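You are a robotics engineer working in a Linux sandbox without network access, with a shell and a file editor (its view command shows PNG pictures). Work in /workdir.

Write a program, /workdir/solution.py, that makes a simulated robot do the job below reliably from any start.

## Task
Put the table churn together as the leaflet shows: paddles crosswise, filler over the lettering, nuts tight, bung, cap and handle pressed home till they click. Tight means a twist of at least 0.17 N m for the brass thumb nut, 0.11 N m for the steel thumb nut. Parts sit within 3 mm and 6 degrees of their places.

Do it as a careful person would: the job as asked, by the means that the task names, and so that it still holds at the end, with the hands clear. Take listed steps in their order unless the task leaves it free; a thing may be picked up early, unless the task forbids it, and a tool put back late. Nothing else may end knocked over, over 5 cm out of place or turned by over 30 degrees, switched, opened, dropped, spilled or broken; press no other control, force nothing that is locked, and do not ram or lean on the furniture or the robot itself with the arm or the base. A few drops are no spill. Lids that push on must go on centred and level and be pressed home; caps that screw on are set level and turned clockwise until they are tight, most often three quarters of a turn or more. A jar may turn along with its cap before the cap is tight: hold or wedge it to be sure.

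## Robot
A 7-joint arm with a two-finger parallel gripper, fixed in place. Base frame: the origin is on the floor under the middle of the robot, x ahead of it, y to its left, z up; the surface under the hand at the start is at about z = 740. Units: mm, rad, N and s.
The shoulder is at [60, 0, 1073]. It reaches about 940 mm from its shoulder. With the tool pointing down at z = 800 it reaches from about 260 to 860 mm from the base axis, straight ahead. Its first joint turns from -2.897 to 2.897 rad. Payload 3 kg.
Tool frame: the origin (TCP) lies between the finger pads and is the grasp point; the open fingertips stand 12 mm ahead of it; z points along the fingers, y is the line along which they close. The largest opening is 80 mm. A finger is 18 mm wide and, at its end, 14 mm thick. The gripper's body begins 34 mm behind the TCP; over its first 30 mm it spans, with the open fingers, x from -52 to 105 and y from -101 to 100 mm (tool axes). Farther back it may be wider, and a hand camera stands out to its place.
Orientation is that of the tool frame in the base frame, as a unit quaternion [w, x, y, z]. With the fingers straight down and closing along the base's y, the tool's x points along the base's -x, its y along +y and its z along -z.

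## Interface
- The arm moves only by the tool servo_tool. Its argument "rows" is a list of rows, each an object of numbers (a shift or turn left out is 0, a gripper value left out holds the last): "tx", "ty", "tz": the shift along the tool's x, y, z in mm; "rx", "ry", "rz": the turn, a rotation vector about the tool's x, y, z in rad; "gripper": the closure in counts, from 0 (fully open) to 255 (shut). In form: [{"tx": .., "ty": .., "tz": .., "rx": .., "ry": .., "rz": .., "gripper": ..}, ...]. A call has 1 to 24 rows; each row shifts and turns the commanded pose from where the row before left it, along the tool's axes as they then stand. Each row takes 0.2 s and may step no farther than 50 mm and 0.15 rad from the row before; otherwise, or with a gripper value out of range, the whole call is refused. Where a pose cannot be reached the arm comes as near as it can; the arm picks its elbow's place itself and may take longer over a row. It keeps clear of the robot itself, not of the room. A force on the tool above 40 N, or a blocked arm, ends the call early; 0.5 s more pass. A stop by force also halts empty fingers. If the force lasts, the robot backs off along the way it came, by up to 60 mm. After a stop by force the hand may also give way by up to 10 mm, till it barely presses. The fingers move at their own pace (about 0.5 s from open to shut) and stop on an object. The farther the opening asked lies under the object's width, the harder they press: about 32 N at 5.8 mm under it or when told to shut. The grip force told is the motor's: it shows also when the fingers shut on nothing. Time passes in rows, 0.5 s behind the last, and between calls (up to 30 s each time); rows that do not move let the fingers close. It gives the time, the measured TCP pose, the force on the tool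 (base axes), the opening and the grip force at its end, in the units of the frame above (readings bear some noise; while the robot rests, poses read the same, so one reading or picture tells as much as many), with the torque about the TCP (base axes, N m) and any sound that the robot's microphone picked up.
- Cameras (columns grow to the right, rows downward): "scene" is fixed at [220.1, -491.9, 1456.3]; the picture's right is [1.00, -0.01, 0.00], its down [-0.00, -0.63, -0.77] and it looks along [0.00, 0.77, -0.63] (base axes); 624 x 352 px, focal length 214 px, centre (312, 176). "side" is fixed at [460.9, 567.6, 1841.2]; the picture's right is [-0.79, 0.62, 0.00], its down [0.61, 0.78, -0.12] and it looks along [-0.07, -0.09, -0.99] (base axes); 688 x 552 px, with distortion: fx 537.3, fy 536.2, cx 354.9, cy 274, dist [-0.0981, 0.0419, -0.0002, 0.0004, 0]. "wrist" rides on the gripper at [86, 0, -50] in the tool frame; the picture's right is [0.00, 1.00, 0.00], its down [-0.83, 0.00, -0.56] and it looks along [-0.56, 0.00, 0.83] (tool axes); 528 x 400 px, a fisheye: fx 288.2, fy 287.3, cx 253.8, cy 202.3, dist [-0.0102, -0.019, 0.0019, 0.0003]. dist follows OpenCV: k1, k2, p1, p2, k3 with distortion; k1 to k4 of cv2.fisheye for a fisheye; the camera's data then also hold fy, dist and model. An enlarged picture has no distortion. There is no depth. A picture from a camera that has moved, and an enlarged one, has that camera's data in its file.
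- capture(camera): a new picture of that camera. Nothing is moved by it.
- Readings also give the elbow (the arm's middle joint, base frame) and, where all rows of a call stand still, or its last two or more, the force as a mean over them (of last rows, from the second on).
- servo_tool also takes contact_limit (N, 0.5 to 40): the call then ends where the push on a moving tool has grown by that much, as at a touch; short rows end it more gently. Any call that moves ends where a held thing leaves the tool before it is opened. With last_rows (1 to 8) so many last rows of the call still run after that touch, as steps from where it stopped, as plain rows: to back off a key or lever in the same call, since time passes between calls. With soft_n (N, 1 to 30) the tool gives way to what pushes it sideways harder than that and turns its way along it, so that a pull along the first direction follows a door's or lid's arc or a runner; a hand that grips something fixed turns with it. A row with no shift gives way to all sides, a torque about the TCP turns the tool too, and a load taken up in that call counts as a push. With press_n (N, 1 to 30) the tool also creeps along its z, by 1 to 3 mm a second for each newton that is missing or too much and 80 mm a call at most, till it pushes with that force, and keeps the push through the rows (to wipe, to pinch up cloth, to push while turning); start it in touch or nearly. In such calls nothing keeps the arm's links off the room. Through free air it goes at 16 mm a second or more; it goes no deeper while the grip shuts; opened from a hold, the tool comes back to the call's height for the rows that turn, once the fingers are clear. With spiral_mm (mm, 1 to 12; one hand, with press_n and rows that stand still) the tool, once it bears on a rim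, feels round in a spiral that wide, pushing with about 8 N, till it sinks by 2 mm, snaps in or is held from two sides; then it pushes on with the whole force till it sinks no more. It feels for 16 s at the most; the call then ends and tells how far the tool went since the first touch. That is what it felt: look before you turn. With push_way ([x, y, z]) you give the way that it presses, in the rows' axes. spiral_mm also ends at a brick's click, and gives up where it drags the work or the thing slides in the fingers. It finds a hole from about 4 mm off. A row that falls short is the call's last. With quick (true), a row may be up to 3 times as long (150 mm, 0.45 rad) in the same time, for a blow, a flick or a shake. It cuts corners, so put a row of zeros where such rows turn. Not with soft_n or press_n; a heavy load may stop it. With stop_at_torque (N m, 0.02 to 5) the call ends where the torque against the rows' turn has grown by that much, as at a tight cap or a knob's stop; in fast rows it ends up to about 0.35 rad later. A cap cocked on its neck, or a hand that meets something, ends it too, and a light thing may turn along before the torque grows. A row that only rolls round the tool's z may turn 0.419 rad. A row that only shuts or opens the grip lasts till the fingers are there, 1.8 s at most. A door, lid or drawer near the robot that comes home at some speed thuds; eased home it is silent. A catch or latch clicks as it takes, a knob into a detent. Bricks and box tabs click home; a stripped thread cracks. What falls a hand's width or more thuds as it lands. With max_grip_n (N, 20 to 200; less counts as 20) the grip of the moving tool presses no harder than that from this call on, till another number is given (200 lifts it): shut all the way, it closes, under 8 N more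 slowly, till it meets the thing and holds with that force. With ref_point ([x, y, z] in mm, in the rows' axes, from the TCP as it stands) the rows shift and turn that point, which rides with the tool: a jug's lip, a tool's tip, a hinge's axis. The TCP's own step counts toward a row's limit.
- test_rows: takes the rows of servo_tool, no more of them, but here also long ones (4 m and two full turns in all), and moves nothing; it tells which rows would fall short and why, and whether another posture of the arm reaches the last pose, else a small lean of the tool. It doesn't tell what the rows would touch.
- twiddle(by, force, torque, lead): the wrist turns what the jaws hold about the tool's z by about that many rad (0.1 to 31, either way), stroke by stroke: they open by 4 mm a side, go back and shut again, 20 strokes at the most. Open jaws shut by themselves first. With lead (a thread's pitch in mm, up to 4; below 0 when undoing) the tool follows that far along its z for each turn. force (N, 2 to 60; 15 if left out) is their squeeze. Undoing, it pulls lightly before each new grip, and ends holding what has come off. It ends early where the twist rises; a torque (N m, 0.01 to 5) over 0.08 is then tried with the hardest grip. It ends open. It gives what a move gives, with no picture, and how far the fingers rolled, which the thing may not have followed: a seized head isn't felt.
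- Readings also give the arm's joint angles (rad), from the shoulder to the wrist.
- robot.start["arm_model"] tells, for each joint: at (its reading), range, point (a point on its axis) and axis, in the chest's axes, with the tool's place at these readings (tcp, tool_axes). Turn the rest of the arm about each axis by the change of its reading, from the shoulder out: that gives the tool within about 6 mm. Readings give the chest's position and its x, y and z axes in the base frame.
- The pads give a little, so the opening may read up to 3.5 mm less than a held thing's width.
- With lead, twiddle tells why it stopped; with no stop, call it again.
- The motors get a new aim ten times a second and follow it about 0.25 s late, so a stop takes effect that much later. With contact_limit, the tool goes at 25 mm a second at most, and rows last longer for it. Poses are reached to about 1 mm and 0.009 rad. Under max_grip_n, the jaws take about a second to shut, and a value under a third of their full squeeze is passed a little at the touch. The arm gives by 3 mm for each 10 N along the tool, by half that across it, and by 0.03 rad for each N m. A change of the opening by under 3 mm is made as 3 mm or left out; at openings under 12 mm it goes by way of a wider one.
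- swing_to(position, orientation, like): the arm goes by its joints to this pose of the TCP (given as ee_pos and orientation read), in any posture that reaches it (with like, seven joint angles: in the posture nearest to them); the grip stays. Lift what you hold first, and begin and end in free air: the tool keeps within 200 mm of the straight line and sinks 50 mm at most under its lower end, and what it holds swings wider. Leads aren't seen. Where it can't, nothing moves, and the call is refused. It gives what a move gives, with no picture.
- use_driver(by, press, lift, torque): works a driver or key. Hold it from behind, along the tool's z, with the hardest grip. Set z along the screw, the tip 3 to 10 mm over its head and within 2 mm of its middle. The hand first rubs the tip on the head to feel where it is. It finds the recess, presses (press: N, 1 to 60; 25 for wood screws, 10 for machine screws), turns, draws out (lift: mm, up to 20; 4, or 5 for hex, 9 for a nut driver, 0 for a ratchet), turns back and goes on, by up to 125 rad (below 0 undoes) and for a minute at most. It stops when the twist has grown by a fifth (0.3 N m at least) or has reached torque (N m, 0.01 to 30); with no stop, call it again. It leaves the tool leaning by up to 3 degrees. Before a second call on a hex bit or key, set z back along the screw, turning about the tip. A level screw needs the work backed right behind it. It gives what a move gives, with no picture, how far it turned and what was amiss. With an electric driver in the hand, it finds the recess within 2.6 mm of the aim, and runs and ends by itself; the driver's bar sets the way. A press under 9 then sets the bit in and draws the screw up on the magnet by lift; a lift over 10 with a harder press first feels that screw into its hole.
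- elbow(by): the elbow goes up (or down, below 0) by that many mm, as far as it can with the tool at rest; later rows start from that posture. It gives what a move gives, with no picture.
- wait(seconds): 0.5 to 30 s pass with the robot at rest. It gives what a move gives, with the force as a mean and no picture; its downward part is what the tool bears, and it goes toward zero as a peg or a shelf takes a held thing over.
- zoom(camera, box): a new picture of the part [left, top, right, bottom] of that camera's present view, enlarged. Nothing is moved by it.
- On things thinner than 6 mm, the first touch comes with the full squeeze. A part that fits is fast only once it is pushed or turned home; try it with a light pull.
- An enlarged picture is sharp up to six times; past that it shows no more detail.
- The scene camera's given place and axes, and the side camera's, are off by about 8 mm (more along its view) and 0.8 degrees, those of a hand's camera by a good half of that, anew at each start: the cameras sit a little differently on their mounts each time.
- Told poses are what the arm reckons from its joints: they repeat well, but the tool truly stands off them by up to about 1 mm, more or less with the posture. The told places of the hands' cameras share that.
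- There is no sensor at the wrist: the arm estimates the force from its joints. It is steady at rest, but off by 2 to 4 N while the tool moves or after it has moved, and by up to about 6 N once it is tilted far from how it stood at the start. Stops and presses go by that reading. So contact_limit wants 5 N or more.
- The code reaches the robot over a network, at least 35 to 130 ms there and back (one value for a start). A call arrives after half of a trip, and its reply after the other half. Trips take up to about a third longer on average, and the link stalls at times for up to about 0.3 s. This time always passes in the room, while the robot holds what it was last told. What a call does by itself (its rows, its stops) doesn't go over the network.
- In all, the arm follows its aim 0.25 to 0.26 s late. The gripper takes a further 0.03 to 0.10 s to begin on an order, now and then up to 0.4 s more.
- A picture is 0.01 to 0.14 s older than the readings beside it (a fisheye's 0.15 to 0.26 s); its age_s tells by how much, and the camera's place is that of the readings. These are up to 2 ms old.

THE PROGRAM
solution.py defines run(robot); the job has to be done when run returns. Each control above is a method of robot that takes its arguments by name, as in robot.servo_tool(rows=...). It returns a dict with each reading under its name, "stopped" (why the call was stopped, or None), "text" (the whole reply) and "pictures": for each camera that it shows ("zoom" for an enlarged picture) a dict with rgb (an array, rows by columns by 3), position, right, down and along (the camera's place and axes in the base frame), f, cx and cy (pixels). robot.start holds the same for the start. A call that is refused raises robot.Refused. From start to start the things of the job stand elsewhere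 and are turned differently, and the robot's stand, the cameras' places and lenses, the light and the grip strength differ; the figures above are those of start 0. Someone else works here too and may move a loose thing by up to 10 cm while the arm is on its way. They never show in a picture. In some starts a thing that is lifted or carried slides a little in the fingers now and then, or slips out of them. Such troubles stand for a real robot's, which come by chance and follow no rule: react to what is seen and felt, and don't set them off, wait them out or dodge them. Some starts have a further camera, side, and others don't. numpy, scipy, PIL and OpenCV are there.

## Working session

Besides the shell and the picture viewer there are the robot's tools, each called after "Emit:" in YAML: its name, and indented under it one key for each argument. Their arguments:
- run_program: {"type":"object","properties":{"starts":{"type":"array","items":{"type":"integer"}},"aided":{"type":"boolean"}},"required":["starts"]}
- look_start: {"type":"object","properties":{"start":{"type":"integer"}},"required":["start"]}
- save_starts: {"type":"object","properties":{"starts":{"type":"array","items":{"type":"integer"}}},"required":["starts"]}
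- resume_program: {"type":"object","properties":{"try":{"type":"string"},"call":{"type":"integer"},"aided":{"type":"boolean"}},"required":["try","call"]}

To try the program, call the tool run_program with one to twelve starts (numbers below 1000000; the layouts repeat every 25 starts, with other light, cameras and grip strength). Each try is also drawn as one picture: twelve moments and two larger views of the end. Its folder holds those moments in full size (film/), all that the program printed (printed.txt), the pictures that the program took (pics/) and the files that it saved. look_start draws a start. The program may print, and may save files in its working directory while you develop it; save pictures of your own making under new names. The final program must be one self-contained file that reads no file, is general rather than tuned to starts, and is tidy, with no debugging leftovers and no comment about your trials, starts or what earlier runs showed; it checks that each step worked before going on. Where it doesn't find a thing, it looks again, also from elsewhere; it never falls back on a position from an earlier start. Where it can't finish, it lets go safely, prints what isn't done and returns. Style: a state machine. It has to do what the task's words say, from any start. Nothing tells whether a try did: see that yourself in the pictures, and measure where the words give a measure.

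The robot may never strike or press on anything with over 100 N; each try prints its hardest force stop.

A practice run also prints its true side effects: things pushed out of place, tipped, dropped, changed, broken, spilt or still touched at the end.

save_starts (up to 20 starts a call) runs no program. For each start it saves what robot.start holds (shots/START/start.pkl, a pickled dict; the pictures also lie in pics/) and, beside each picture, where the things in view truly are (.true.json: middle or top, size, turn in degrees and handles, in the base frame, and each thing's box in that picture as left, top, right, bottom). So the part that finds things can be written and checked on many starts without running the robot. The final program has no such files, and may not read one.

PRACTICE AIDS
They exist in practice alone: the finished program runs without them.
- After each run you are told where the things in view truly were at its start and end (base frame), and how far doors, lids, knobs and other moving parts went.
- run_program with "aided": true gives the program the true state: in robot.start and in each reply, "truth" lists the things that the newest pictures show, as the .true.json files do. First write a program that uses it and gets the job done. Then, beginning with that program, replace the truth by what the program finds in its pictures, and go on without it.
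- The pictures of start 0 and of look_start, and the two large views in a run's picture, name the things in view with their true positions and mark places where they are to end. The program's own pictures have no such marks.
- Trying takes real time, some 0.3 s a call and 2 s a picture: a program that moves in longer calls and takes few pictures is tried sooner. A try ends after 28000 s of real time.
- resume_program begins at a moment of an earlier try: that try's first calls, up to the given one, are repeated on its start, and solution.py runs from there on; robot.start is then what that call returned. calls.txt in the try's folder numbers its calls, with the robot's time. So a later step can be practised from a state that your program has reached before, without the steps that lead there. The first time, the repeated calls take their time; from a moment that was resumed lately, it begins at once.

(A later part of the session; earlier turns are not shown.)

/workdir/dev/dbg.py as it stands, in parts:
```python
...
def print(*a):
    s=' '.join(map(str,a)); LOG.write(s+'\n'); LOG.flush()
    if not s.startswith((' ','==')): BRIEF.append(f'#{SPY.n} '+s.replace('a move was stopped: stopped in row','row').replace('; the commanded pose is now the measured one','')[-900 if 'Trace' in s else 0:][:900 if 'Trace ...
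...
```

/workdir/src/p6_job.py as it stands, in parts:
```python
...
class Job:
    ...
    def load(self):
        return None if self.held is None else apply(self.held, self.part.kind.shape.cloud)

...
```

```bash
cd /workdir; cat dev/dbg.py; grep -nE "^(58[3-9]|59[0-9]|60[0-9]|61[0-9]|62[0-3])\b" runs/034_start39/calls.txt | cut -c1-200; sed -n 1,3p runs/034_start39/calls.txt
```

```text
# ---- debugging harness (never part of the final program)
import zlib, pickle, sys, time, base64, traceback
KINDS={k.name:k for k in list(globals().values()) if isinstance(k,Kind)}
SHAPES={id(k.shape):n for n,k in KINDS.items()}; SHAPES[id(STUD)]='stud'
NAMES={'churn crock':'crock','churn spindle':'spindle','churn paddle':'paddle','paddle collar':'collar','churn lid':'lid','churn pinion':'pinion','crank wheel':'wheel','brass thumb nut':'brass nut','spindle cap':'cap','steel thumb nut':'steel nut','crank handle':'handle','filler bung':'bung','spindle holder':'spindle holder'}
QUIET=False; T0=time.time()
import builtins, re
LOG=open('log.txt','w'); BRIEF=[]
def print(*a):
    s=' '.join(map(str,a)); LOG.write(s+'\n'); LOG.flush()
    if not s.startswith((' ','==')): BRIEF.append(f'#{SPY.n} '+s.replace('a move was stopped: stopped in row','row').replace('; the commanded pose is now the measured one','')[-900 if 'Trace' in s else 0:][:900 if 'Trace' in s else 110])
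class Spy:
    def __init__(s,robot,n0=0):
        s.r=robot; s.Refused=robot.Refused; s.start=robot.start; s.n=n0; s.truth=[]; s.views={}; s.fits=[]; s.marks=[]; s.q=[]
    def __getattr__(s,name):
        f=getattr(s.r,name)
        def g(**k):
            r=f(**k); s.n+=1
            if 'truth' in r: s.truth=r['truth'] if isinstance(r['truth'],list) else r['truth']['things']
            if 'ee_pos' in r:
                odd={a:b for a,b in k.items() if a!='rows'}; grip=[x['gripper'] for x in k.get('rows',[]) if 'gripper' in x]
                extra={a:b for a,b in r.items() if a not in ('stopped','text','time_s','ee_pos','orientation','wrist_force','moment','grip_width','grasp_force','joint angles','elbow','chest position','chest axes','pictures','truth',"joints allow a turn about the tool's z of") and 'mean' not in a and not a.startswith('stop') and not (name=='elbow' and a.startswith('out of'))}
                s.q.append((s.n,name,r['ee_pos'],r['joint angles'],r['elbow'],r['time_s']))
                if name=='twiddle' and not r['stopped']: return r
                if name=='swing_to': odd={'q':r['joint angles']}
                if name=='elbow': odd={'by':round(k['by']),'q':r['joint angles']}
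                if QUIET is not None and (r['stopped'] or not QUIET) and (odd or grip or r['stopped'] or extra) and not (name=='elbow' or list(odd)==['contact_limit'] and not r['stopped'] and not extra):
                    print(f'   #{s.n} {name} {odd or ""} {grip or ""} p={r["ee_pos"]} F={r["wrist_force"]} M={r["moment"]} w={r["grip_width"]} {extra or ""} {(r["stopped"] or "").replace("the force on the tool changed by as much as was asked; the commanded pose now lies on the row's line, as far along as the tool got","TOUCH")[:300]}')
            return r
        return g
def brief(T): return f'{T[:3,3].round(2)} yaw {np.degrees(yaw_of(T)):.1f} tilt {np.degrees(tilt_of(T)):.1f}'
def name_of(shape): return SHAPES.get(id(shape),'other')
def overlay(view,shape,T,others,text,name):
    im=np.uint8(view.image).copy(); P,uv,n=view.edges(shape,T,others)
    if len(P):
        off,st=view.nearest_edges(uv,n,3)
        for p,o,s in zip(uv,off,st): cv2.circle(im,tuple(np.int32(p*16)),16,(0,90,255) if abs(o)<1.5 and s>.3 else (255,0,255),-1,cv2.LINE_AA,4)
    cv2.putText(im,text,(4,20),0,.6,(0,0,0),4); cv2.putText(im,text,(4,20),0,.6,(255,255,0),1); cv2.imwrite(name,im[...,::-1],[cv2.IMWRITE_JPEG_QUALITY,85])
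_look,_locate=Arm.look,locate
def look_(self,points=None,load=None):
    v=_look(self,points,load); v.n=SPY.n; v.truth=SPY.truth
    SPY.views[v.n]=dict(f=v.focal,c=v.centre,tool=v.tool,w=self.opening,truth=SPY.truth,mount=v.mount.copy(),load=load and (name_of(load[0]),load[1])); return v
Arm.look=look_
LOUD=[True]
def locate(views,shape,starts,reach,spread=ON_TABLE,others=(),*a,**k):
    t=time.process_time(); T,s=_locate(views,shape,starts,reach,spread,others,*a,**k)
    if LOUD[0] and not isinstance(views[0].n,str):
        print(f'   fit#{views[0].n} {name_of(shape)} {s:.2f} {brief(T)} ({time.process_time()-t:.1f}s)')
        SPY.fits.append(dict(views=[v.n for v in views],shape=name_of(shape),starts=starts,reach=reach,spread=spread,others=[(name_of(x),y) for x,y in others],a=a,k=k,T=T,s=s,mount=views[0].mount.copy()))
        for v in views[:2]: overlay(v,shape,T,others,f'{v.n} {name_of(shape)} {s:.2f}',f'f{v.n:04d}_{name_of(shape).split()[0]}.jpg')
    return T,s
_held=Job.measure_held
def held_(self,*a):
    was=self.held; ok=_held(self,*a); print('   held',ok,brief(DOWN@self.held),'rot',rotation_vector((self.held@inverse(was))[:3,:3]).round(3),'moved',(self.held[:3,3]-was[:3,3]).round(2)); return ok
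Job.measure_held=held_
_insert,_inspect,_calibrate=Job.insert,Job.inspect,calibrate
def insert_(self,last):
    try: _insert(self,last)
    finally: print('   proud',(self.arm.tool[:3,3]-last[:3,3]).round(1))
def inspect_(self,thing,yaw):
    F=_inspect(self,thing,yaw); E=None if F is None else inverse(thing.frame)@F
    print('   check',thing.kind.name,'NONE' if F is None else brief(E)); return F
def calibrate(views,pads,shape,frame):
    r=_calibrate(views,pads,shape,frame); print('   calib',round(r[1],2),pads.mount[:3,3].round(2),r[0][:3,3].round(1)); return r
Job.insert,Job.inspect=insert_,inspect_
_rec=recognise
def recognise(view,kind,patch,white,others,*a):
    LOUD[0]=False; t=time.process_time(); T,s=_rec(view,kind,patch,white,others,*a); LOUD[0]=True
    if T is None: return T,s
    P=apply(T,kind.shape.patch); tint=tints(np.median(view.colours(view.project(P)[None])[0],0),white)
    for e in REC.values():
        if e[0] is not view: e[0]._maps={}
    REC.setdefault(view.n,[view,len(patch)*4,patch.mean(0),[]])[3].append((s,kind,T,tint,time.process_time()-t)); return T,s
REC={}
_ident=Job.identify
def ident_(self,*a):
    REC.clear(); _ident(self,*a)
    for n,(v,A,c,L) in REC.items():
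        L.sort(key=lambda x:-x[0]); tr=[t for t in v.truth if t['name'] in NAMES]; tr=min(tr,key=lambda t:np.linalg.norm(c[:2]-t['centre'][:2])) if tr else None
        if self.surveys>1 or L[0][0]<.5 or len(L)>1 and L[1][0]>L[0][0]-.15 or tr and NAMES[tr['name']]!=L[0][1].name: print(f'   patch#{n} A={A} {c[:2].round()}',tr and (tr['name'],round(np.linalg.norm(c[:2]-tr['centre'][:2]))),L[0][3].round(2),' '.join(f'{k.name}={s:.2f}/t{tilt_of(T):.1f}' for s,k,T,*_ in L[:3]),f'{sum(x[4] for x in L):.1f}s')
        overlay(v,L[0][1].shape,L[0][2],(),f'{n} {L[0][1].name} {L[0][0]:.2f}',f'p{n:04d}.jpg')
    REC.clear(); cv2.imwrite(f'map{SPY.n:04d}.png',255-255*self.table.covered[::-1])
Job.identify=ident_
def freeze(job):
    d={k:v for k,v in job.__dict__.items() if k not in ('arm','things','part','pads','table','scenery')}
    d['grasp']=job.grasp and (job.grasp.tool,job.grasp.width,job.grasp.cost)
    d['tablez']=None if job.table is None else zlib.compress(job.table.covered.tobytes())
    return dict(d=d,things=[(t.kind.name,t.frame.tolist(),t.mounted) for t in job.things],part=job.things.index(job.part) if job.part in job.things else None,mount=job.arm.mount.tolist(),told=job.arm.told_mount.tolist(),tool=job.arm.tool.tolist(),opening=job.arm.opening,lens={k:(v if k!='rgb' else None) for k,v in job.arm.lens.items()})
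def thaw(robot,st):
    job=Job.__new__(Job); arm=job.arm=Arm.__new__(Arm); arm.robot=robot; arm.lens=dict(st['lens'],rgb=np.zeros((400,528,3))); arm.mount=np.array(st['mount']); arm.told_mount=np.array(st['told']); arm.tool=np.array(st['tool']); arm.opening=st['opening']; arm.reply={'joint angles':[0]*7}; arm.clicks=0
    job.landing=None; job.surveys=1; job.moves=0; job.calibrated=True; job.__dict__.update(st['d']); job.things=[Thing(KINDS[n],np.array(f),m) for n,f,m in st['things']]; job.part=None if st['part'] is None else job.things[st['part']]
    job.grasp=job.grasp and Grasp(*job.grasp)
    job.pads=None; job.table=None; job.scenery=np.zeros((0,3))
    if job.__dict__.pop('tablez'):
        job.table=TableMap.__new__(TableMap); job.table.covered=np.frombuffer(zlib.decompress(st['d']['tablez']),np.uint8).reshape(1100,1100).copy(); job.scenery=job.table.scenery()
    return job
def truth_frame(t):
    kind=KINDS[NAMES[t['name']]]; c=np.array(t['centre']); yaw=np.radians(t['yaw'])
    if kind is HANDLE: F=standing(c,yaw)@turn(Y,-np.radians(t['tilt'])); return shifted(F,-21*F[:3,2])
    return standing((c[0],c[1],744.5 if kind is SPINDLE else TABLE),yaw)
def cheat_survey(self):
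    seen={}
    for cam in ('side','scene'):
        SPY.capture(camera=cam)
        for t in SPY.truth: seen[(t['name'],tuple(t['centre']))]=t
    self.things=[Thing(KINDS[NAMES[t['name']]],truth_frame(t),t['name']=='churn crock') for t in seen.values() if t['name'] in NAMES]
    return State.STUDY_CROCK
def wrap_state(name):
    f=getattr(Job,name)
    def g(self):
        (name in ('next_step','find') or print(f'== {name} [{self.step.name}] call {SPY.n} t={SPY.q[-1][5] if SPY.q else 0:.0f} wall={time.time()-T0:.0f}')); SPY.marks.append(dict(n=SPY.n,state=name,step=self.index,blob=pickle.dumps(freeze(self))))
        if STOP and (self.index,name)==STOP or time.time()-T0>LIMIT: return State.END
        return f(self)
    setattr(Job,name,g)
RESUME=None; STOP=None; LIMIT=6000
def run(robot):
    global SPY
    for s in State:
        if hasattr(Job,s.name.lower()): wrap_state(s.name.lower())
    try:
        if RESUME:
            n,state,blob=RESUME; SPY=Spy(robot,n); job=thaw(SPY,pickle.loads(base64.b64decode(blob))); job.run(State[state.upper()])
        else:
            SPY=Spy(robot); job=Job(SPY); job.run()
    except Exception: print(traceback.format_exc()[-1500:])
    builtins.print('\n'.join(BRIEF[-8:]),f'wall={time.time()-T0:.0f} rss={__import__("resource").getrusage(0).ru_maxrss//1024}')
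    pickle.dump(dict(views=SPY.views,fits=SPY.fits,marks=SPY.marks,q=SPY.q),open('log.pkl','wb'))
583:583 1430.8 s servo_tool
584:584 1434.2 s servo_tool
585:585 1441.1 s twiddle
586:586 1444.5 s servo_tool
587:587 1451.9 s twiddle
588:588 1455.3 s servo_tool
589:589 1463.7 s twiddle
590:590 1467.1 s servo_tool
591:591 1475.5 s twiddle
592:592 1478.9 s servo_tool
593:593 1487.2 s twiddle
594:594 1490.6 s servo_tool
595:595 1498.1 s twiddle
596:596 1501.5 s servo_tool
597:597 1509.0 s twiddle
598:598 1512.4 s servo_tool
599:599 1519.9 s twiddle
600:600 1523.3 s servo_tool
601:601 1530.7 s twiddle
602:602 1534.1 s servo_tool
603:603 1541.6 s twiddle
604:604 1545.0 s servo_tool
605:605 1552.5 s twiddle
606:606 1555.9 s servo_tool
607:607 1563.4 s twiddle
608:608 1566.7 s servo_tool
609:609 1574.3 s twiddle
610:610 1577.7 s servo_tool
611:611 1585.3 s twiddle
612:612 1588.7 s servo_tool
613:613 1596.2 s twiddle
614:614 1599.6 s servo_tool
615:615 1607.0 s twiddle
616:616 1610.4 s servo_tool
617:617 1617.9 s twiddle
618:618 1621.3 s servo_tool
619:619 1629.4 s twiddle
620:620 1632.8 s servo_tool
621:621 1640.3 s twiddle
622:622 1642.4 s wait
623:623 1643.5 s servo_tool
1 1.0 s servo_tool
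2 2.5 s servo_tool
3 4.8 s swing_to
```

```bash
cd /workdir; python3 - <<'E'
import pickle
L=pickle.load(open('runs/034_start39/log.pkl','rb'))
print(type(L),len(L))
e=L[585] if isinstance(L,list) else None
print(type(e)); 
print({k:(v if k!='pictures' else None) for k,v in (e.items() if isinstance(e,dict) else enumerate(e))})
E
```

```text
<class 'dict'> 4
<class 'NoneType'>Traceback (most recent call last):
  File "<stdin>", line 6, in <module>
TypeError: 'NoneType' object is not iterable
```

```bash
cd /workdir; python3 - <<'E'
import pickle
L=pickle.load(open('runs/034_start39/log.pkl','rb'))
for q in L['q']:
    if 556<=q[0]<=562 or 581<=q[0]<=600 or 619<=q[0]<=651: print(q[0],q[1],q[2],q[3],q[5])
E
for r in 034_start25 034_start26 034_start28 034_start29 034_start30; do echo $r; grep -E "twiddle" runs/$r/log.txt | cut -c1-200; done
```

```text
556 servo_tool [607.4, 422.8, 1004.1] [0.595, 0.717, 0.281, 1.204, -0.592, 1.569, -0.86] 1327.4
557 servo_tool [650.6, 372.8, 1004.5] [0.129, 0.593, 0.559, 1.491, -0.33, 1.155, -2.018] 1330.4
558 servo_tool [651.8, 372.3, 929.5] [0.143, 0.677, 0.524, 1.552, -0.379, 1.018, -1.99] 1333.6
559 servo_tool [651.0, 372.5, 900.0] [0.152, 0.717, 0.508, 1.566, -0.4, 0.967, -1.976] 1336.2
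560 servo_tool [651.1, 371.7, 899.3] [0.328, 0.661, 0.283, 1.59, -0.218, 0.911, -0.773] 1340.2
561 servo_tool [651.1, 372.3, 899.6] [0.326, 0.667, 0.286, 1.58, -0.218, 0.925, -0.777] 1344.2
562 servo_tool [650.6, 372.8, 899.9] [0.326, 0.667, 0.288, 1.578, -0.22, 0.929, -0.771] 1348.2
581 servo_tool [651.4, 372.0, 899.9] [0.312, 0.668, 0.302, 1.58, -0.236, 0.927, -0.766] 1423.0
582 servo_tool [651.0, 372.5, 899.7] [0.314, 0.672, 0.304, 1.574, -0.232, 0.935, -0.766] 1427.1
583 servo_tool [651.0, 371.2, 899.9] [0.311, 0.667, 0.304, 1.581, -0.234, 0.927, -0.771] 1430.8
584 servo_tool [650.2, 371.7, 899.4] [0.134, 0.724, 0.529, 1.566, -0.417, 0.974, -1.965] 1434.2
585 twiddle [655.2, 372.9, 900.0] [0.314, 0.679, 0.3, 1.56, -0.234, 0.934, -0.764] 1441.1
586 servo_tool [650.4, 372.1, 899.8] [0.138, 0.724, 0.529, 1.562, -0.419, 0.977, -1.972] 1444.5
587 twiddle [656.4, 372.7, 900.0] [0.312, 0.684, 0.304, 1.55, -0.232, 0.944, -0.778] 1451.9
588 servo_tool [650.6, 372.3, 900.2] [0.138, 0.723, 0.527, 1.564, -0.421, 0.974, -1.967] 1455.3
589 twiddle [657.4, 373.0, 900.8] [0.316, 0.688, 0.3, 1.543, -0.234, 0.949, -0.773] 1463.7
590 servo_tool [650.9, 371.7, 899.9] [0.134, 0.721, 0.529, 1.569, -0.417, 0.969, -1.965] 1467.1
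591 twiddle [659.7, 375.1, 899.7] [0.321, 0.696, 0.297, 1.531, -0.236, 0.951, -0.77] 1475.5
592 servo_tool [650.9, 371.8, 899.6] [0.136, 0.724, 0.529, 1.564, -0.415, 0.972, -1.967] 1478.9
593 twiddle [655.1, 379.0, 900.4] [0.326, 0.693, 0.298, 1.536, -0.236, 0.949, -0.761] 1487.2
594 servo_tool [650.3, 372.2, 898.9] [0.136, 0.723, 0.529, 1.569, -0.419, 0.965, -1.97] 1490.6
595 twiddle [653.6, 376.3, 899.0] [0.318, 0.682, 0.302, 1.557, -0.23, 0.934, -0.768] 1498.1
596 servo_tool [651.2, 372.3, 899.9] [0.138, 0.723, 0.527, 1.564, -0.421, 0.972, -1.969] 1501.5
597 twiddle [654.6, 373.8, 900.4] [0.318, 0.681, 0.3, 1.557, -0.237, 0.941, -0.771] 1509.0
598 servo_tool [651.5, 371.8, 899.2] [0.14, 0.723, 0.524, 1.566, -0.419, 0.969, -1.958] 1512.4
599 twiddle [655.0, 373.7, 899.4] [0.321, 0.682, 0.297, 1.555, -0.239, 0.941, -0.764] 1519.9
600 servo_tool [650.9, 372.4, 899.7] [0.134, 0.726, 0.531, 1.562, -0.412, 0.974, -1.97] 1523.3
619 twiddle [654.7, 373.8, 900.7] [0.314, 0.682, 0.302, 1.553, -0.229, 0.944, -0.771] 1629.4
620 servo_tool [651.1, 371.5, 899.5] [0.138, 0.723, 0.527, 1.566, -0.419, 0.97, -1.969] 1632.8
621 twiddle [655.1, 373.2, 899.8] [0.319, 0.682, 0.298, 1.553, -0.237, 0.942, -0.77] 1640.3
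622 wait [655.1, 373.2, 899.8] [0.319, 0.682, 0.298, 1.553, -0.237, 0.942, -0.77] 1642.4
623 servo_tool [656.9, 372.4, 899.8] [0.318, 0.684, 0.297, 1.552, -0.239, 0.941, -0.77] 1643.5
624 servo_tool [655.6, 373.7, 999.3] [0.307, 0.567, 0.326, 1.477, -0.197, 1.131, -0.796] 1646.7
625 servo_tool [655.5, 373.5, 1004.0] [0.305, 0.562, 0.326, 1.471, -0.195, 1.14, -0.798] 1648.3
626 servo_tool [595.6, 417.4, 1004.5] [0.529, 0.517, 0.318, 1.566, -0.7, 1.244, -1.164] 1651.5
628 servo_tool [594.9, 416.9, 1153.8] [0.55, 0.433, 0.339, 1.325, -0.639, 1.518, -1.33] 1654.0
629 servo_tool [599.8, 397.5, 1153.8] [0.319, 0.161, 0.412, 1.785, -0.546, 0.908, -2.07] 1657.0
631 servo_tool [599.2, 366.7, 1153.9] [0.18, 0.04, 0.431, 1.984, -0.148, 0.623, -2.894] 1664.7
632 servo_tool [599.5, 367.4, 1004.9] [0.234, 0.239, 0.349, 2.135, -0.438, 0.3, -2.656] 1669.5
634 servo_tool [682.7, 357.7, 998.1] [0.253, 0.621, 0.361, 1.403, -0.236, 1.15, -2.707] 1672.6
636 servo_tool [665.7, 363.2, 997.8] [0.494, 0.559, 0.058, 1.463, -0.031, 1.126, -0.675] 1677.7
637 servo_tool [648.7, 367.5, 998.2] [0.782, 0.532, -0.281, 1.525, 0.166, 1.114, 1.346] 1682.7
639 servo_tool [650.0, 368.7, 1004.2] [0.485, 0.817, -0.063, 1.0, 0.4, 1.695, 0.754] 1685.9
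641 servo_tool [649.9, 368.8, 1004.2] [0.485, 0.817, -0.063, 1.0, 0.4, 1.695, 0.754] 1687.5
642 servo_tool [656.8, 360.1, 1004.4] [0.403, 0.648, 0.126, 1.283, 0.122, 1.386, -0.716] 1691.3
643 servo_tool [663.3, 351.7, 1004.4] [0.304, 0.541, 0.283, 1.496, -0.157, 1.131, -2.114] 1695.1
644 servo_tool [662.9, 351.9, 929.6] [0.309, 0.62, 0.271, 1.571, -0.192, 0.976, -2.091] 1698.2
645 servo_tool [662.5, 352.1, 899.8] [0.312, 0.66, 0.264, 1.585, -0.206, 0.922, -2.082] 1700.8
646 servo_tool [662.6, 352.1, 899.9] [0.309, 0.665, 0.265, 1.576, -0.201, 0.934, -2.086] 1702.4
647 twiddle [662.2, 351.9, 899.6] [0.435, 0.648, 0.113, 1.585, -0.082, 0.918, -0.752] 1709.3
648 servo_tool [663.0, 352.5, 899.9] [0.225, 0.682, 0.372, 1.573, -0.286, 0.942, -2.042] 1712.9
649 twiddle [663.1, 351.9, 899.7] [0.29, 0.667, 0.29, 1.58, -0.218, 0.929, -1.571] 1725.5
650 servo_tool [663.1, 351.7, 899.7] [0.216, 0.682, 0.38, 1.576, -0.295, 0.939, -2.035] 1727.7
651 twiddle [663.4, 351.4, 899.9] [0.264, 0.672, 0.321, 1.578, -0.246, 0.932, -1.7] 1740.2
034_start25
   #406 twiddle {'by': 2.0, 'force': 25.0, 'torque': 0.1955, 'lead': 0.05}  p=[592.2, 501.8, 875.7] F=[-0.4, -0.1, 0.9] M=[0.12, 0.05, -0.04] w=34.5 {'fingers rolled': 0.209, 'strokes': 2} the twist a
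   #408 twiddle {'by': 2.0, 'force': 25.0, 'torque': 0.2465, 'lead': 0.05}  p=[591.6, 502.8, 875.0] F=[0.5, 0.2, 1.6] M=[0.12, 0.07, -0.08] w=34.5 {'fingers rolled': 0.035, 'strokes': 2} the twist at 
   #426 twiddle {'by': 2.0, 'force': 25.0, 'torque': 0.1955, 'lead': 0.05}  p=[436.7, 512.1, 875.9] F=[0.2, 0.4, 0.8] M=[-0.02, -0.03, -0.06] w=34.5 {'fingers rolled': 0.035, 'strokes': 2} the twist a
   #428 twiddle {'by': 2.0, 'force': 25.0, 'torque': 0.2465, 'lead': 0.05}  p=[437.0, 511.2, 875.7] F=[0.2, 0.1, 0.7] M=[0.05, 0.08, -0.06] w=34.5 {'fingers rolled': 0.384, 'strokes': 2} the twist at 
   #631 twiddle {'by': 1.4000000000000001, 'force': 25.0, 'torque': 0.1265, 'lead': 0.05}  p=[511.8, 459.0, 900.5] F=[1.8, -0.3, 0.9] M=[0.09, 0.14, -0.11] w=31.9 {'fingers rolled': 0.733, 'strokes': 
   #633 twiddle {'by': 1.4000000000000001, 'force': 25.0, 'torque': 0.1595, 'lead': 0.05}  p=[510.0, 460.0, 899.1] F=[0.8, 0.4, 1.3] M=[0.0, 0.02, -0.05] w=31.9 {'fingers rolled': 0.035, 'strokes': 2}
034_start26
   #407 twiddle {'by': 2.0, 'force': 25.0, 'torque': 0.1955, 'lead': 0.05}  p=[432.2, 417.8, 874.8] F=[0.8, -0.4, 0.0] M=[0.14, 0.14, -0.15] w=34.4 {'fingers rolled': 0.209, 'strokes': 2} the twist at
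   #409 twiddle {'by': 2.0, 'force': 25.0, 'torque': 0.2465, 'lead': 0.05}  p=[431.9, 419.8, 874.8] F=[1.1, -1.8, -0.4] M=[0.3, 0.06, -0.12] w=34.6 {'fingers rolled': 1.1, 'strokes': 3} the twist at t
   #427 twiddle {'by': 2.0, 'force': 25.0, 'torque': 0.1955, 'lead': 0.05}  p=[566.7, 341.2, 876.2] F=[0.0, -0.5, -1.7] M=[0.06, 0.02, -0.11] w=34.6 {'fingers rolled': 1.571, 'strokes': 4} the twist a
   #429 twiddle {'by': 2.0, 'force': 25.0, 'torque': 0.2465, 'lead': 0.05}  p=[566.5, 341.6, 876.4] F=[0.3, -1.5, -1.8] M=[0.19, 0.09, -0.02] w=34.6 {'fingers rolled': 0.035, 'strokes': 2} the twist a
   #720 twiddle {'by': 1.3, 'force': 25.0, 'torque': 0.1265, 'lead': 0.05}  p=[525.3, 425.1, 900.1] F=[-0.7, -0.1, -0.1] M=[0.03, -0.05, -0.07] w=31.9 {'fingers rolled': 0.908, 'strokes': 2} the twist
   #722 twiddle {'by': 1.3, 'force': 25.0, 'torque': 0.1595, 'lead': 0.05}  p=[523.1, 420.0, 899.7] F=[-0.5, -1.5, -0.9] M=[0.04, -0.15, 0.02] w=31.9 {'fingers rolled': 0.035, 'strokes': 2} the twist 
034_start28
   #382 twiddle {'by': 2.0, 'force': 25.0, 'torque': 0.1955, 'lead': 0.05}  p=[401.9, 269.8, 875.5] F=[-0.4, 0.2, 0.8] M=[0.19, 0.04, -0.03] w=34.5 {'fingers rolled': 0.384, 'strokes': 2} the twist at
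   #384 twiddle {'by': 2.0, 'force': 25.0, 'torque': 0.2465, 'lead': 0.05}  p=[401.9, 269.9, 875.7] F=[0.0, -0.2, -1.7] M=[0.17, 0.11, -0.07] w=34.6 {'fingers rolled': 0.035, 'strokes': 2} the twist a
   #404 twiddle {'by': 2.0, 'force': 25.0, 'torque': 0.1955, 'lead': 0.05}  p=[557.6, 277.9, 875.1] F=[-0.5, -0.3, -3.0] M=[0.19, -0.05, -0.04] w=34.5 {'fingers rolled': 0.384, 'strokes': 2} the twist
   #406 twiddle {'by': 2.0, 'force': 25.0, 'torque': 0.2465, 'lead': 0.05}  p=[557.7, 278.1, 875.6] F=[-1.6, -0.8, -1.5] M=[0.2, -0.02, 0.01] w=34.5 {'fingers rolled': 0.035, 'strokes': 2} the twist a
   #604 twiddle {'by': 1.3, 'force': 25.0, 'torque': 0.1265, 'lead': 0.05}  p=[476.6, 325.3, 900.9] F=[-2.1, 0.4, -1.9] M=[0.23, -0.16, -0.01] w=32.5 {'fingers rolled': 0.908, 'strokes': 2} the twist 
   #606 twiddle {'by': 1.3, 'force': 25.0, 'torque': 0.1595, 'lead': 0.05}  p=[477.5, 319.7, 899.4] F=[0.3, -1.8, -1.3] M=[0.34, 0.01, -0.05] w=31.9 {'fingers rolled': 0.035, 'strokes': 2} the twist a
034_start29
   #366 twiddle {'by': 2.0, 'force': 25.0, 'torque': 0.1955, 'lead': 0.05}  p=[320.7, 468.9, 876.2] F=[-0.7, 0.6, -0.4] M=[-0.1, 0.02, 0.04] w=34.6 {'fingers rolled': 0.209, 'strokes': 2} the twist at
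   #386 twiddle {'by': 2.0, 'force': 25.0, 'torque': 0.1955, 'lead': 0.05}  p=[439.3, 369.8, 875.9] F=[0.1, 2.5, -1.4] M=[-0.27, 0.07, 0.05] w=34.6 {'fingers rolled': 0.297, 'strokes': 2} the twist at
   #585 twiddle {'by': 1.5, 'force': 25.0, 'torque': 0.1265, 'lead': 0.05}  p=[413.8, 459.4, 900.0] F=[1.0, 1.7, -1.7] M=[-0.18, 0.32, 0.0] w=31.9 {'fingers rolled': 0.716, 'strokes': 2} the twist at 
   #587 twiddle {'by': 1.5, 'force': 25.0, 'torque': 0.1595, 'lead': 0.05}  p=[411.0, 455.4, 900.2] F=[0.0, 0.7, -1.9] M=[-0.03, 0.1, 0.01] w=31.9 {'fingers rolled': 0.035, 'strokes': 2} the twist at 
034_start30
   #565 twiddle {'by': 2.0, 'force': 25.0, 'torque': 0.1955, 'lead': 0.05}  p=[562.8, 398.8, 875.4] F=[-0.5, -0.4, -2.0] M=[0.01, -0.19, 0.03] w=34.3 {'fingers rolled': 0.384, 'strokes': 2} the twist 
   #579 twiddle {'by': 2.0, 'force': 25.0, 'torque': 0.1955, 'lead': 0.05}  p=[641.6, 266.1, 875.8] F=[-1.1, 0.7, -1.6] M=[-0.1, -0.32, 0.01] w=34.3 {'fingers rolled': 0.192, 'strokes': 2} the twist a
   #813 twiddle {'by': 1.6, 'force': 25.0, 'torque': 0.1265, 'lead': 0.05}  p=[643.0, 354.8, 899.7] F=[-1.0, 0.1, -1.6] M=[0.05, -0.31, 0.06] w=32.0 {'fingers rolled': 0.384, 'strokes': 2} the twist a
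   #815 twiddle {'by': 1.6, 'force': 25.0, 'torque': 0.1595, 'lead': 0.05}  p=[643.4, 355.3, 899.7] F=[0.1, -0.2, -1.1] M=[0.15, -0.36, 0.08] w=32.0 {'fingers rolled': 0.035, 'strokes': 2} the twist a
```

```bash
cd /workdir; cat > dev/drift.py <<'E'
import re,sys,glob,pickle,numpy as np
for r in sorted(glob.glob('runs/'+(sys.argv[1] if len(sys.argv)>1 else '03[0-9]')+'_*')):
    try: L=open(r+'/log.txt').read().split('\n'); Q=pickle.load(open(r+'/log.pkl','rb'))['q']
    except Exception: continue
    step=None; last=None; out=[]
    for l in L:
        m=re.match(r'== (\w+) \[(.*?)\]',l)
        if m: state,step=m.groups()
        m=re.match(r'\s+fit#(\d+) lid ([\d.]+) \[\s*([-\d.]+)\s+([-\d.]+)\s+([-\d.]+)\s*\] yaw ([-\d.]+)',l)
        if m and float(m[2])>.3:
            cur=(int(m[1]),np.array([float(m[3]),float(m[4])]),float(m[6]),state,step)
            if last and last[3]=='secure' and 'nut' in last[4]:
                tw=[q for q in Q if last[0]<q[0]<cur[0] and q[1]=='twiddle']; n=len([q for q in Q if last[0]<q[0]<cur[0]])
                d=cur[1]-last[1]
                out.append(f"{last[4].split()[0][:3]}: d={np.linalg.norm(d):.1f} y={cur[2]-last[2]:.1f} n={n} tw={len(tw)}"+(f" q3={tw[0][3][2]:.2f}" if tw else ''))
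            last=cur
    print(r[5:],' | '.join(out))
E
python3 dev/drift.py '0[23][0-9]'
```

```text
026_start3 
026_start4 
026_start6 
027_start11 
027_start12 
027_start13 
027_start14 
027_start16 
027_start8 
028_start10 fir: d=1.9 y=0.0 n=25 tw=0 | sec: d=4.5 y=-0.9 n=37 tw=6 q3=0.18 | sec: d=0.7 y=-0.1 n=19 tw=5 q3=0.07
028_start15 fir: d=2.5 y=0.3 n=25 tw=0 | sec: d=3.1 y=-0.8 n=34 tw=4 q3=0.23 | sec: d=0.9 y=0.5 n=20 tw=5 q3=0.18
028_start2 fir: d=2.7 y=-1.1 n=25 tw=0 | sec: d=0.5 y=-0.6 n=35 tw=5 q3=-0.19 | sec: d=0.5 y=-0.3 n=19 tw=5 q3=0.06
028_start7 fir: d=1.6 y=-0.9 n=25 tw=0 | sec: d=4.0 y=1.6 n=35 tw=5 q3=-0.23 | sec: d=3.8 y=1.5 n=19 tw=4 q3=0.20 | sec: d=0.5 y=0.5 n=13 tw=2 q3=0.23 | sec: d=0.3 y=0.1 n=13 tw=2 q3=0.41
028_start8 
028_start9 fir: d=1.4 y=0.4 n=25 tw=0 | sec: d=1.3 y=-0.3 n=35 tw=5 q3=-0.17 | sec: d=0.6 y=0.1 n=19 tw=5 q3=0.10
029_start10 fir: d=2.9 y=0.6 n=25 tw=0 | sec: d=3.7 y=-1.1 n=35 tw=5 q3=0.13 | sec: d=0.5 y=0.4 n=19 tw=5 q3=0.05 | ste: d=2.6 y=-0.7 n=39 tw=6 q3=0.27
029_start17 fir: d=2.1 y=0.8 n=26 tw=0 | sec: d=2.0 y=-0.4 n=35 tw=5 q3=-0.23 | sec: d=0.3 y=0.1 n=17 tw=4 q3=0.00 | ste: d=1.2 y=-0.6 n=37 tw=5 q3=-0.17
029_start18 fir: d=2.8 y=1.1 n=25 tw=0 | sec: d=1.5 y=-0.4 n=35 tw=5 q3=0.22 | sec: d=1.2 y=0.4 n=19 tw=5 q3=0.04
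029_start19 fir: d=0.9 y=-0.5 n=25 tw=0 | sec: d=1.3 y=0.2 n=35 tw=5 q3=-0.19 | sec: d=1.3 y=0.2 n=18 tw=3 q3=0.02 | sec: d=0.5 y=-0.2 n=14 tw=2 q3=0.45 | sec: d=0.3 y=0.1 n=13 tw=2 q3=0.42 | ste: d=6.2 y=-1.6 n=43 tw=6 q3=0.23
029_start2 fir: d=1.3 y=-0.6 n=25 tw=0 | sec: d=0.6 y=-0.7 n=35 tw=5 q3=-0.19 | sec: d=0.3 y=0.2 n=19 tw=5 q3=0.05 | ste: d=4.9 y=0.1 n=43 tw=6 q3=0.35
029_start8 
030_start18 fir: d=2.3 y=0.4 n=25 tw=0 | sec: d=3.1 y=0.1 n=35 tw=5 q3=0.10 | sec: d=1.2 y=0.3 n=19 tw=5 q3=-0.01 | ste: d=2.9 y=-0.1 n=37 tw=5 q3=0.17
030_start20 fir: d=0.6 y=0.0 n=2 tw=0 | fir: d=1.0 y=-0.7 n=25 tw=0 | sec: d=1.7 y=1.1 n=35 tw=5 q3=-0.10 | sec: d=0.4 y=-0.7 n=13 tw=2 q3=0.29 | ste: d=0.5 y=-0.5 n=37 tw=5 q3=-0.06
030_start21 fir: d=1.2 y=-0.6 n=25 tw=0 | sec: d=4.0 y=0.2 n=35 tw=5 q3=-0.10 | sec: d=0.3 y=-0.3 n=17 tw=4 q3=0.14 | ste: d=4.2 y=0.5 n=38 tw=5 q3=-0.02
030_start22 fir: d=1.1 y=-0.9 n=26 tw=0 | sec: d=0.4 y=-1.1 n=35 tw=5 q3=-0.13 | sec: d=0.4 y=-0.4 n=17 tw=4 q3=0.04 | ste: d=0.3 y=-0.2 n=37 tw=5 q3=-0.17
030_start23 fir: d=4.3 y=1.7 n=25 tw=0 | sec: d=3.6 y=0.1 n=35 tw=5 q3=0.13 | sec: d=1.4 y=0.1 n=17 tw=4 q3=0.14 | ste: d=1.0 y=0.3 n=37 tw=6 q3=-0.13
030_start8 fir: d=1.6 y=-0.8 n=25 tw=0 | sec: d=2.1 y=0.2 n=35 tw=5 q3=-0.06 | sec: d=0.5 y=-0.3 n=17 tw=4 q3=0.09 | ste: d=1.4 y=-0.4 n=41 tw=6 q3=-0.11
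031_start0 
031_start1 
031_start11 
031_start3 
031_start4 fir: d=2.4 y=0.9 n=26 tw=0
031_start5 fir: d=2.6 y=-0.2 n=26 tw=0 | sec: d=2.0 y=0.2 n=36 tw=5 q3=0.13 | sec: d=1.1 y=-0.5 n=20 tw=5 q3=0.11
032_start11 fir: d=1.9 y=-0.4 n=25 tw=0 | sec: d=1.9 y=-1.0 n=35 tw=5 q3=0.16 | sec: d=1.2 y=-0.2 n=23 tw=7 q3=0.12 | ste: d=6.4 y=-1.2 n=45 tw=7 q3=0.28
032_start12 fir: d=0.5 y=-1.1 n=25 tw=0 | sec: d=0.5 y=-0.6 n=35 tw=5 q3=-0.23 | sec: d=0.4 y=-0.4 n=13 tw=2 q3=0.34 | ste: d=6.4 y=-0.3 n=37 tw=5 q3=0.17
032_start13 fir: d=2.6 y=0.5 n=25 tw=0 | sec: d=1.3 y=-0.1 n=36 tw=5 q3=-0.04 | sec: d=0.5 y=-0.3 n=20 tw=5 q3=0.03 | ste: d=0.8 y=-1.1 n=41 tw=6 q3=-0.21
032_start14 fir: d=1.0 y=-0.5 n=25 tw=0
032_start16 fir: d=1.0 y=0.4 n=25 tw=0 | sec: d=4.8 y=-0.6 n=35 tw=5 q3=-0.03 | sec: d=0.9 y=0.5 n=17 tw=4 q3=0.17 | ste: d=1.7 y=-0.5 n=39 tw=5 q3=0.18
032_start24 fir: d=3.6 y=1.9 n=25 tw=0 | sec: d=3.8 y=-0.6 n=35 tw=5 q3=0.09 | sec: d=1.6 y=-0.2 n=17 tw=4 q3=0.19 | ste: d=0.9 y=0.2 n=37 tw=5 q3=0.12
033_start14 sec: d=0.7 y=-1.4 n=37 tw=13 q3=-0.10 | sec: d=1.2 y=-0.7 n=35 tw=13 q3=-0.01 | sec: d=0.6 y=-0.8 n=24 tw=7 q3=0.05
034_start25 fir: d=1.4 y=0.3 n=25 tw=0 | sec: d=3.6 y=0.7 n=35 tw=5 q3=-0.10 | sec: d=0.1 y=-0.2 n=19 tw=5 q3=0.15 | ste: d=2.7 y=-1.8 n=42 tw=6 q3=0.24
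034_start26 fir: d=2.7 y=2.0 n=25 tw=0 | sec: d=2.2 y=-0.3 n=35 tw=5 q3=0.10 | sec: d=1.3 y=-0.5 n=19 tw=5 q3=0.09 | ste: d=6.0 y=2.0 n=43 tw=6 q3=-0.08
034_start28 fir: d=1.6 y=0.2 n=25 tw=0 | sec: d=1.5 y=0.0 n=35 tw=5 q3=0.28 | sec: d=0.4 y=-0.2 n=21 tw=6 q3=0.07 | ste: d=5.3 y=0.3 n=43 tw=6 q3=0.02
034_start29 fir: d=2.3 y=1.7 n=25 tw=0 | sec: d=0.8 y=-0.4 n=35 tw=5 q3=0.06 | sec: d=0.4 y=0.2 n=19 tw=5 q3=0.15 | ste: d=6.3 y=1.4 n=38 tw=5 q3=0.08
034_start30 fir: d=2.7 y=-0.3 n=25 tw=0 | sec: d=2.1 y=-1.1 n=36 tw=5 q3=0.17 | sec: d=0.1 y=-0.3 n=13 tw=2 q3=0.34 | ste: d=0.5 y=-0.6 n=37 tw=5 q3=-0.22
034_start39 fir: d=0.9 y=-0.8 n=25 tw=0 | sec: d=1.7 y=-0.8 n=35 tw=5 q3=-0.22 | sec: d=0.5 y=-0.6 n=19 tw=5 q3=0.04 | ste: d=21.8 y=-4.1 n=73 tw=19 q3=0.30 | ste: d=0.1 y=0.2 n=14 tw=3 q3=0.11
```

```bash
cd /workdir; for r in 034_start39 034_start26 034_start28 034_start29 032_start11 032_start12 034_start30 030_start22; do echo $r; grep -E "fit#[0-9]+ wheel 0.[5-9]|== (check|mount|secure) \[(wheel|steel nut|handle)" runs/$r/log.txt | tail -12 | grep -A1 -E "check \[wheel|mount \[handle" | grep fit| cut -c1-120; done; grep -nE "CRANK_|WHEEL_HUB|POST_" src/p1_shapes.py | head -20
```

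```text
034_start39
   fit#528 wheel 0.58 [651.27 372.38 863.16] yaw 113.7 tilt 0.4 (0.8s)
   fit#695 wheel 0.61 [662.43 352.05 862.77] yaw 110.7 tilt 0.1 (0.4s)
034_start26
   fit#655 wheel 0.62 [522.64 419.82 861.38] yaw -155.0 tilt 0.3 (0.8s)
   fit#762 wheel 0.65 [525.74 425.07 862.34] yaw -157.0 tilt 0.1 (0.5s)
034_start28
   fit#540 wheel 0.56 [477.72 319.62 862.49] yaw -121.9 tilt 0.3 (0.8s)
   fit#646 wheel 0.63 [476.84 324.84 862.69] yaw -124.6 tilt 0.5 (0.5s)
034_start29
   fit#525 wheel 0.65 [409.5  454.23 862.35] yaw -164.9 tilt 0.3 (0.8s)
   fit#625 wheel 0.60 [413.77 460.09 862.27] yaw -165.4 tilt 0.4 (0.5s)
032_start11
   fit#511 wheel 0.53 [582.59 417.07 862.97] yaw 137.2 tilt 0.2 (0.7s)
   fit#700 wheel 0.57 [588.26 415.43 862.9 ] yaw 133.7 tilt 0.4 (0.5s)
032_start12
   fit#555 wheel 0.63 [601.77 424.71 862.77] yaw -78.3 tilt 0.4 (0.8s)
   fit#671 wheel 0.62 [597.65 429.72 862.96] yaw -83.2 tilt 0.2 (0.4s)
034_start30
   fit#755 wheel 0.56 [642.67 355.59 862.97] yaw -124.9 tilt 0.4 (0.8s)
   fit#854 wheel 0.57 [642.29 355.29 863.37] yaw -124.7 tilt 0.3 (0.5s)
030_start22
   fit#559 wheel 0.60 [548.84 365.7  862.49] yaw -17.6 tilt 0.1 (0.6s)
   fit#658 wheel 0.65 [548.85 365.71 862.12] yaw -18.1 tilt 0.1 (0.3s)
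119:BAR_TOP, LUG_TOP, DISC_TOP, FILLER_Y, POST_Y, POST_BOSS, POST_TOP = 21.7, 11.6, 7.6, -37.2, 46.0, 22.0, 53.0
120:WHEEL_HUB, CRANK_X, CRANK_BOSS, CRANK_TOP = 19.7, 27.6, 24.0, 40.0
188:                  Round(9, (7, POST_BOSS), y=POST_Y), Round(4, (21, 41), y=POST_Y), Round(2.9, (40, POST_TOP), y=POST_Y))
199:    shape.ring(9, POST_BOSS, y=POST_Y)
200:    shape.ring(9, DISC_TOP, y=POST_Y)
201:    shape.skin((4, 24), (4, 40), y=POST_Y)
202:    shape.skin((2.9, 43), (2.9, 52), y=POST_Y)
247:    shape = Shape(1.8, Round(33, (0, 6.5), bores=(Round(25, THROUGH),)), Round(10, (0, WHEEL_HUB)), *spokes,
248:                  Block((9, 24), (-3.5, 3.5), (0, 13)), Round(6, (0, CRANK_BOSS), CRANK_X),
249:                  Round(3, (23, CRANK_TOP - 0.8), CRANK_X))
255:    shape.ring(9.7, WHEEL_HUB)
256:    shape.ring(4.3, WHEEL_HUB)
257:    shape.ring(5.8, CRANK_BOSS, CRANK_X)
258:    shape.skin((6, 8), (6, CRANK_BOSS - 1), x=CRANK_X)
259:    shape.skin((3, CRANK_BOSS + 1), (3, CRANK_TOP - 1.5), x=CRANK_X)
```

```bash
cd /workdir; ls runs/034_start39/pics | sed -n '95,140p' | tr '\n' ' '; ls runs/034_start39/film; ls runs/034_start39/f06* runs/034_start39/f07*
```

```text
184_zoom.json 184_zoom.png 185_zoom.json 185_zoom.png 199_zoom.json 199_zoom.png 201_zoom.json 201_zoom.png 203_zoom.json 203_zoom.png 209_zoom.json 209_zoom.png 218_zoom.json 218_zoom.png 220_zoom.json 220_zoom.png 221_zoom.json 221_zoom.png 235_zoom.json 235_zoom.png 238_zoom.json 238_zoom.png 240_zoom.json 240_zoom.png 242_zoom.json 242_zoom.png 244_zoom.json 244_zoom.png 251_zoom.json 251_zoom.png 262_zoom.json 262_zoom.png 264_zoom.json 264_zoom.png 265_zoom.json 265_zoom.png 280_zoom.json 280_zoom.png 283_zoom.json 283_zoom.png 287_zoom.json 287_zoom.png 293_zoom.json 293_zoom.png 300_zoom.json 300_zoom.png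 00_0s.png
01_59s.png
02_112s.png
03_163s.png
04_270s.png
05_422s.png
06_648s.png
07_844s.png
08_1050s.png
09_1232s.png
10_1520s.png
11_1877s.png
runs/034_start39/f0627_lid.jpg
runs/034_start39/f0630_lid.jpg
runs/034_start39/f0633_lid.jpg
runs/034_start39/f0635_steel.jpg
runs/034_start39/f0638_steel.jpg
runs/034_start39/f0640_lid.jpg
runs/034_start39/f0655_lid.jpg
runs/034_start39/f0657_steel.jpg
runs/034_start39/f0660_steel.jpg
runs/034_start39/f0665_handle.jpg
runs/034_start39/f0668_handle.jpg
runs/034_start39/f0677_handle.jpg
runs/034_start39/f0687_handle.jpg
runs/034_start39/f0695_lid.jpg
runs/034_start39/f0695_wheel.jpg
runs/034_start39/f0697_handle.jpg
runs/034_start39/f0698_lid.jpg
runs/034_start39/f0698_wheel.jpg
runs/034_start39/f0709_lid.jpg
runs/034_start39/f0712_handle.jpg
runs/034_start39/f0714_handle.jpg
```

```bash
cd /workdir; python3 - <<'E'
import pickle,numpy as np
for r in '034_start26 034_start28 034_start29 032_start11 032_start12 029_start19 029_start2 030_start21 034_start30 034_start25'.split():
    L=pickle.load(open(f'runs/{r}/log.pkl','rb')); Q=L['q']
    tw=[i for i,q in enumerate(Q) if q[1]=='twiddle' and q[2][2]>890]
    p0=np.mean([Q[i-1][2] for i in tw],0)
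    print(r,[tuple(np.round(np.array(Q[i][2])-p0,1)[:2].tolist()) for i in tw], [round(Q[i][5]-Q[i-1][5],1) for i in tw])
E
```

```text
034_start26 [(-0.7, 3.6), (-2.6, 4.7), (-2.1, 5.1), (-2.6, 4.5), (2.4, 5.6), (0.2, 0.5)] [6.9, 7.2, 6.8, 7.8, 14.8, 11.4]
034_start28 [(-2.3, 1.9), (-2.7, 2.3), (-4.0, 2.3), (-3.4, 1.6), (-1.1, 5.2), (-0.2, -0.4)] [6.9, 7.2, 7.5, 7.2, 14.5, 11.1]
034_start29 [(-1.3, 6.0), (-2.0, 6.0), (-2.5, 5.8), (3.3, 4.4), (0.5, 0.4)] [7.1, 7.0, 7.6, 14.4, 11.0]
032_start11 [(1.9, -1.0), (3.1, 1.2), (3.5, 4.0), (2.6, 2.4), (4.3, 3.1), (0.4, -0.3), (-0.3, 0.6)] [6.9, 6.9, 6.9, 7.5, 6.8, 11.8, 12.1]
032_start12 [(-3.9, -0.2), (-5.0, 0.2), (-5.7, -0.3), (-3.6, 2.2), (-1.0, 0.0)] [7.2, 7.2, 7.2, 14.1, 12.1]
029_start19 [(-4.0, -1.3), (-3.9, -0.9), (-3.9, -1.8), (-4.2, -2.2), (-4.9, 2.8), (-0.5, -0.9)] [6.9, 7.1, 7.1, 7.4, 13.9, 12.1]
029_start2 [(-2.9, -0.4), (-2.8, 0.1), (-3.7, 0.0), (-3.7, -0.1), (-3.1, 2.4), (-0.4, 0.1)] [7.2, 6.9, 6.9, 7.2, 14.1, 11.9]
030_start21 [(-0.2, -3.9), (0.5, -4.7), (1.9, -4.9), (-1.7, -4.0), (1.0, -0.7)] [7.5, 7.1, 7.1, 13.7, 12.3]
034_start30 [(0.2, -0.1), (-0.3, 0.4), (-0.7, 0.6), (-0.4, -0.4), (0.0, 0.1)] [7.2, 7.4, 7.3, 12.2, 11.5]
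034_start25 [(1.9, 0.5), (1.9, 1.2), (1.7, 0.4), (1.9, 1.3), (1.5, -1.1), (-0.3, -0.1)] [6.9, 7.2, 7.0, 6.9, 13.3, 11.2]
```

```bash
cd /workdir; python3 - <<'E'
import re,glob,pickle,numpy as np
for r in sorted(glob.glob('runs/029*')+glob.glob('runs/03[024]*')):
    try: T=open(r+'/log.txt').read(); L=pickle.load(open(r+'/log.pkl','rb'))
    except Exception: continue
    Q=L['q']; tw=[i for i,q in enumerate(Q) if q[1]=='twiddle' and q[2][2]>890]
    if not tw: continue
    n=Q[tw[0]][0]
    F=L['fits']
    lid0=[f for f in F if f['shape']=='lid' and f['views'][0]<n and f['s']>.3][-1]['T']; lid1=[f for f in F if f['shape']=='lid' and f['views'][0]>n and f['s']>.3][0]['T']
    wh=max([f for f in F if f['shape']=='wheel' and f['views'][0]<n][-1:],key=lambda f:f['s'])['T']
    yaw=lambda T:np.degrees(np.arctan2(T[1,0],T[0,0])); w=lambda a:(a+180)%360-180
    p=np.array([0,46,0,1.]); e=lid0[:3,:3].T@((lid1@p)-(lid0@p))[:3]
    q0=np.array(Q[tw[0]-1][3]); q1=np.array(Q[tw[0]][3])
    sp=[q for q in Q[tw[0]-12:tw[0]-1]]
    print(r[5:],'e',e[:2].round(1),'wheel',round(w(yaw(wh)-yaw(lid0)+90)),'q0',q0.round(2),'dq',(q1-q0).round(2)[[0,2,4,6]],'lid-bearing',round(w(yaw(lid0)-np.degrees(np.arctan2(lid0[1,3],lid0[0,3]-60)))))
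E
```

```text
029_start10 e [0.8 2.5] wheel -28 q0 [ 0.16  0.47  0.45  1.95 -0.29  0.78 -2.71] dq [ 0.17 -0.18  0.12  1.62] lid-bearing -120
029_start17 e [-0.7  0.4] wheel 25 q0 [ 0.7   0.65 -0.07  1.58  0.05  0.92 -1.44] dq [ 0.08 -0.1   0.08  1.56] lid-bearing -77
029_start19 e [0.2 6.1] wheel -34 q0 [ 0.31  0.38  0.33  2.06 -0.18  0.73 -1.98] dq [ 0.11 -0.11  0.06  1.26] lid-bearing 20
029_start2 e [-1.3  4.8] wheel -34 q0 [ 0.26  0.42  0.57  2.06 -0.34  0.75 -1.48] dq [ 0.22 -0.22  0.15  1.31] lid-bearing 0
030_start18 e [-2.3  1.7] wheel 26 q0 [ 0.27  0.5   0.4   1.88 -0.26  0.81 -1.43] dq [ 0.21 -0.23  0.15  1.51] lid-bearing -70
030_start20 e [-0.1 -0.1] wheel 35 q0 [-0.11  0.02 -0.04  2.56  0.01  0.56 -1.21] dq [ 0.02 -0.02  0.    1.6 ] lid-bearing 79
030_start21 e [-0.2  4.2] wheel -34 q0 [ 0.7   0.42  0.14  1.96 -0.09  0.76 -0.14] dq [ 0.15 -0.16  0.1   1.43] lid-bearing 86
030_start22 e [ 0.2 -0.3] wheel 35 q0 [ 0.65  0.4  -0.    1.99 -0.    0.75  0.1 ] dq [ 0.16 -0.16  0.1   1.54] lid-bearing 5
030_start23 e [-1.1 -0.1] wheel 28 q0 [ 0.87  0.6  -0.02  1.66  0.01  0.89 -1.3 ] dq [ 0.1  -0.11  0.08  1.65] lid-bearing -88
030_start8 e [-1.  -0.2] wheel 35 q0 [ 0.85  0.64  0.08  1.59 -0.06  0.92  0.33] dq [ 0.16 -0.19  0.14  1.32] lid-bearing 8
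032_start11 e [0.6 6.4] wheel -35 q0 [ 0.31  0.6   0.42  1.72 -0.31  0.88 -2.31] dq [ 0.12 -0.14  0.11  1.23] lid-bearing -140
032_start12 e [0.7 6.3] wheel -34 q0 [ 0.3   0.66  0.44  1.63 -0.34  0.92 -1.71] dq [ 0.23 -0.27  0.21  1.49] lid-bearing 11
032_start13 e [0.5 0.7] wheel 35 q0 [ 1.18  0.56 -0.22  1.74  0.16  0.86 -1.1 ] dq [-0.01  0.02 -0.01  1.4 ] lid-bearing -102
032_start16 e [0.1 1.6] wheel -34 q0 [ 0.52  0.48  0.25  1.88 -0.16  0.79 -2.8 ] dq [ 0.07 -0.07  0.04  1.58] lid-bearing 66
032_start24 e [-1.   0.1] wheel 26 q0 [ 0.58  0.41  0.28  2.   -0.17  0.76 -1.09] dq [ 0.16 -0.16  0.1   1.54] lid-bearing -89
034_start25 e [-0.9  1.3] wheel 34 q0 [ 0.42  0.53  0.41  1.83 -0.28  0.83 -1.73] dq [ 0.15 -0.17  0.12  1.32] lid-bearing 127
034_start26 e [-0.5  5.9] wheel -34 q0 [ 0.72  0.44  0.02  1.93 -0.01  0.77 -0.49] dq [ 0.1  -0.1   0.06  1.27] lid-bearing -72
034_start28 e [-0.8  5.3] wheel -34 q0 [ 0.63  0.2   0.02  2.3  -0.01  0.64 -1.19] dq [0.01 0.   0.   1.3 ] lid-bearing -31
034_start29 e [-1.1  6.2] wheel -35 q0 [ 0.63  0.33  0.29  2.13 -0.15  0.7  -0.09] dq [ 0.21 -0.21  0.1   1.44] lid-bearing -92
034_start30 e [0.1 0.2] wheel 26 q0 [ 0.66  0.6  -0.13  1.66  0.1   0.88 -1.26] dq [ 0.08 -0.1   0.07  1.56] lid-bearing -93
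034_start39 e [11.8 19.9] wheel -35 q0 [ 0.13  0.72  0.53  1.57 -0.42  0.97 -1.96] dq [ 0.18 -0.23  0.18  1.2 ] lid-bearing -157
```

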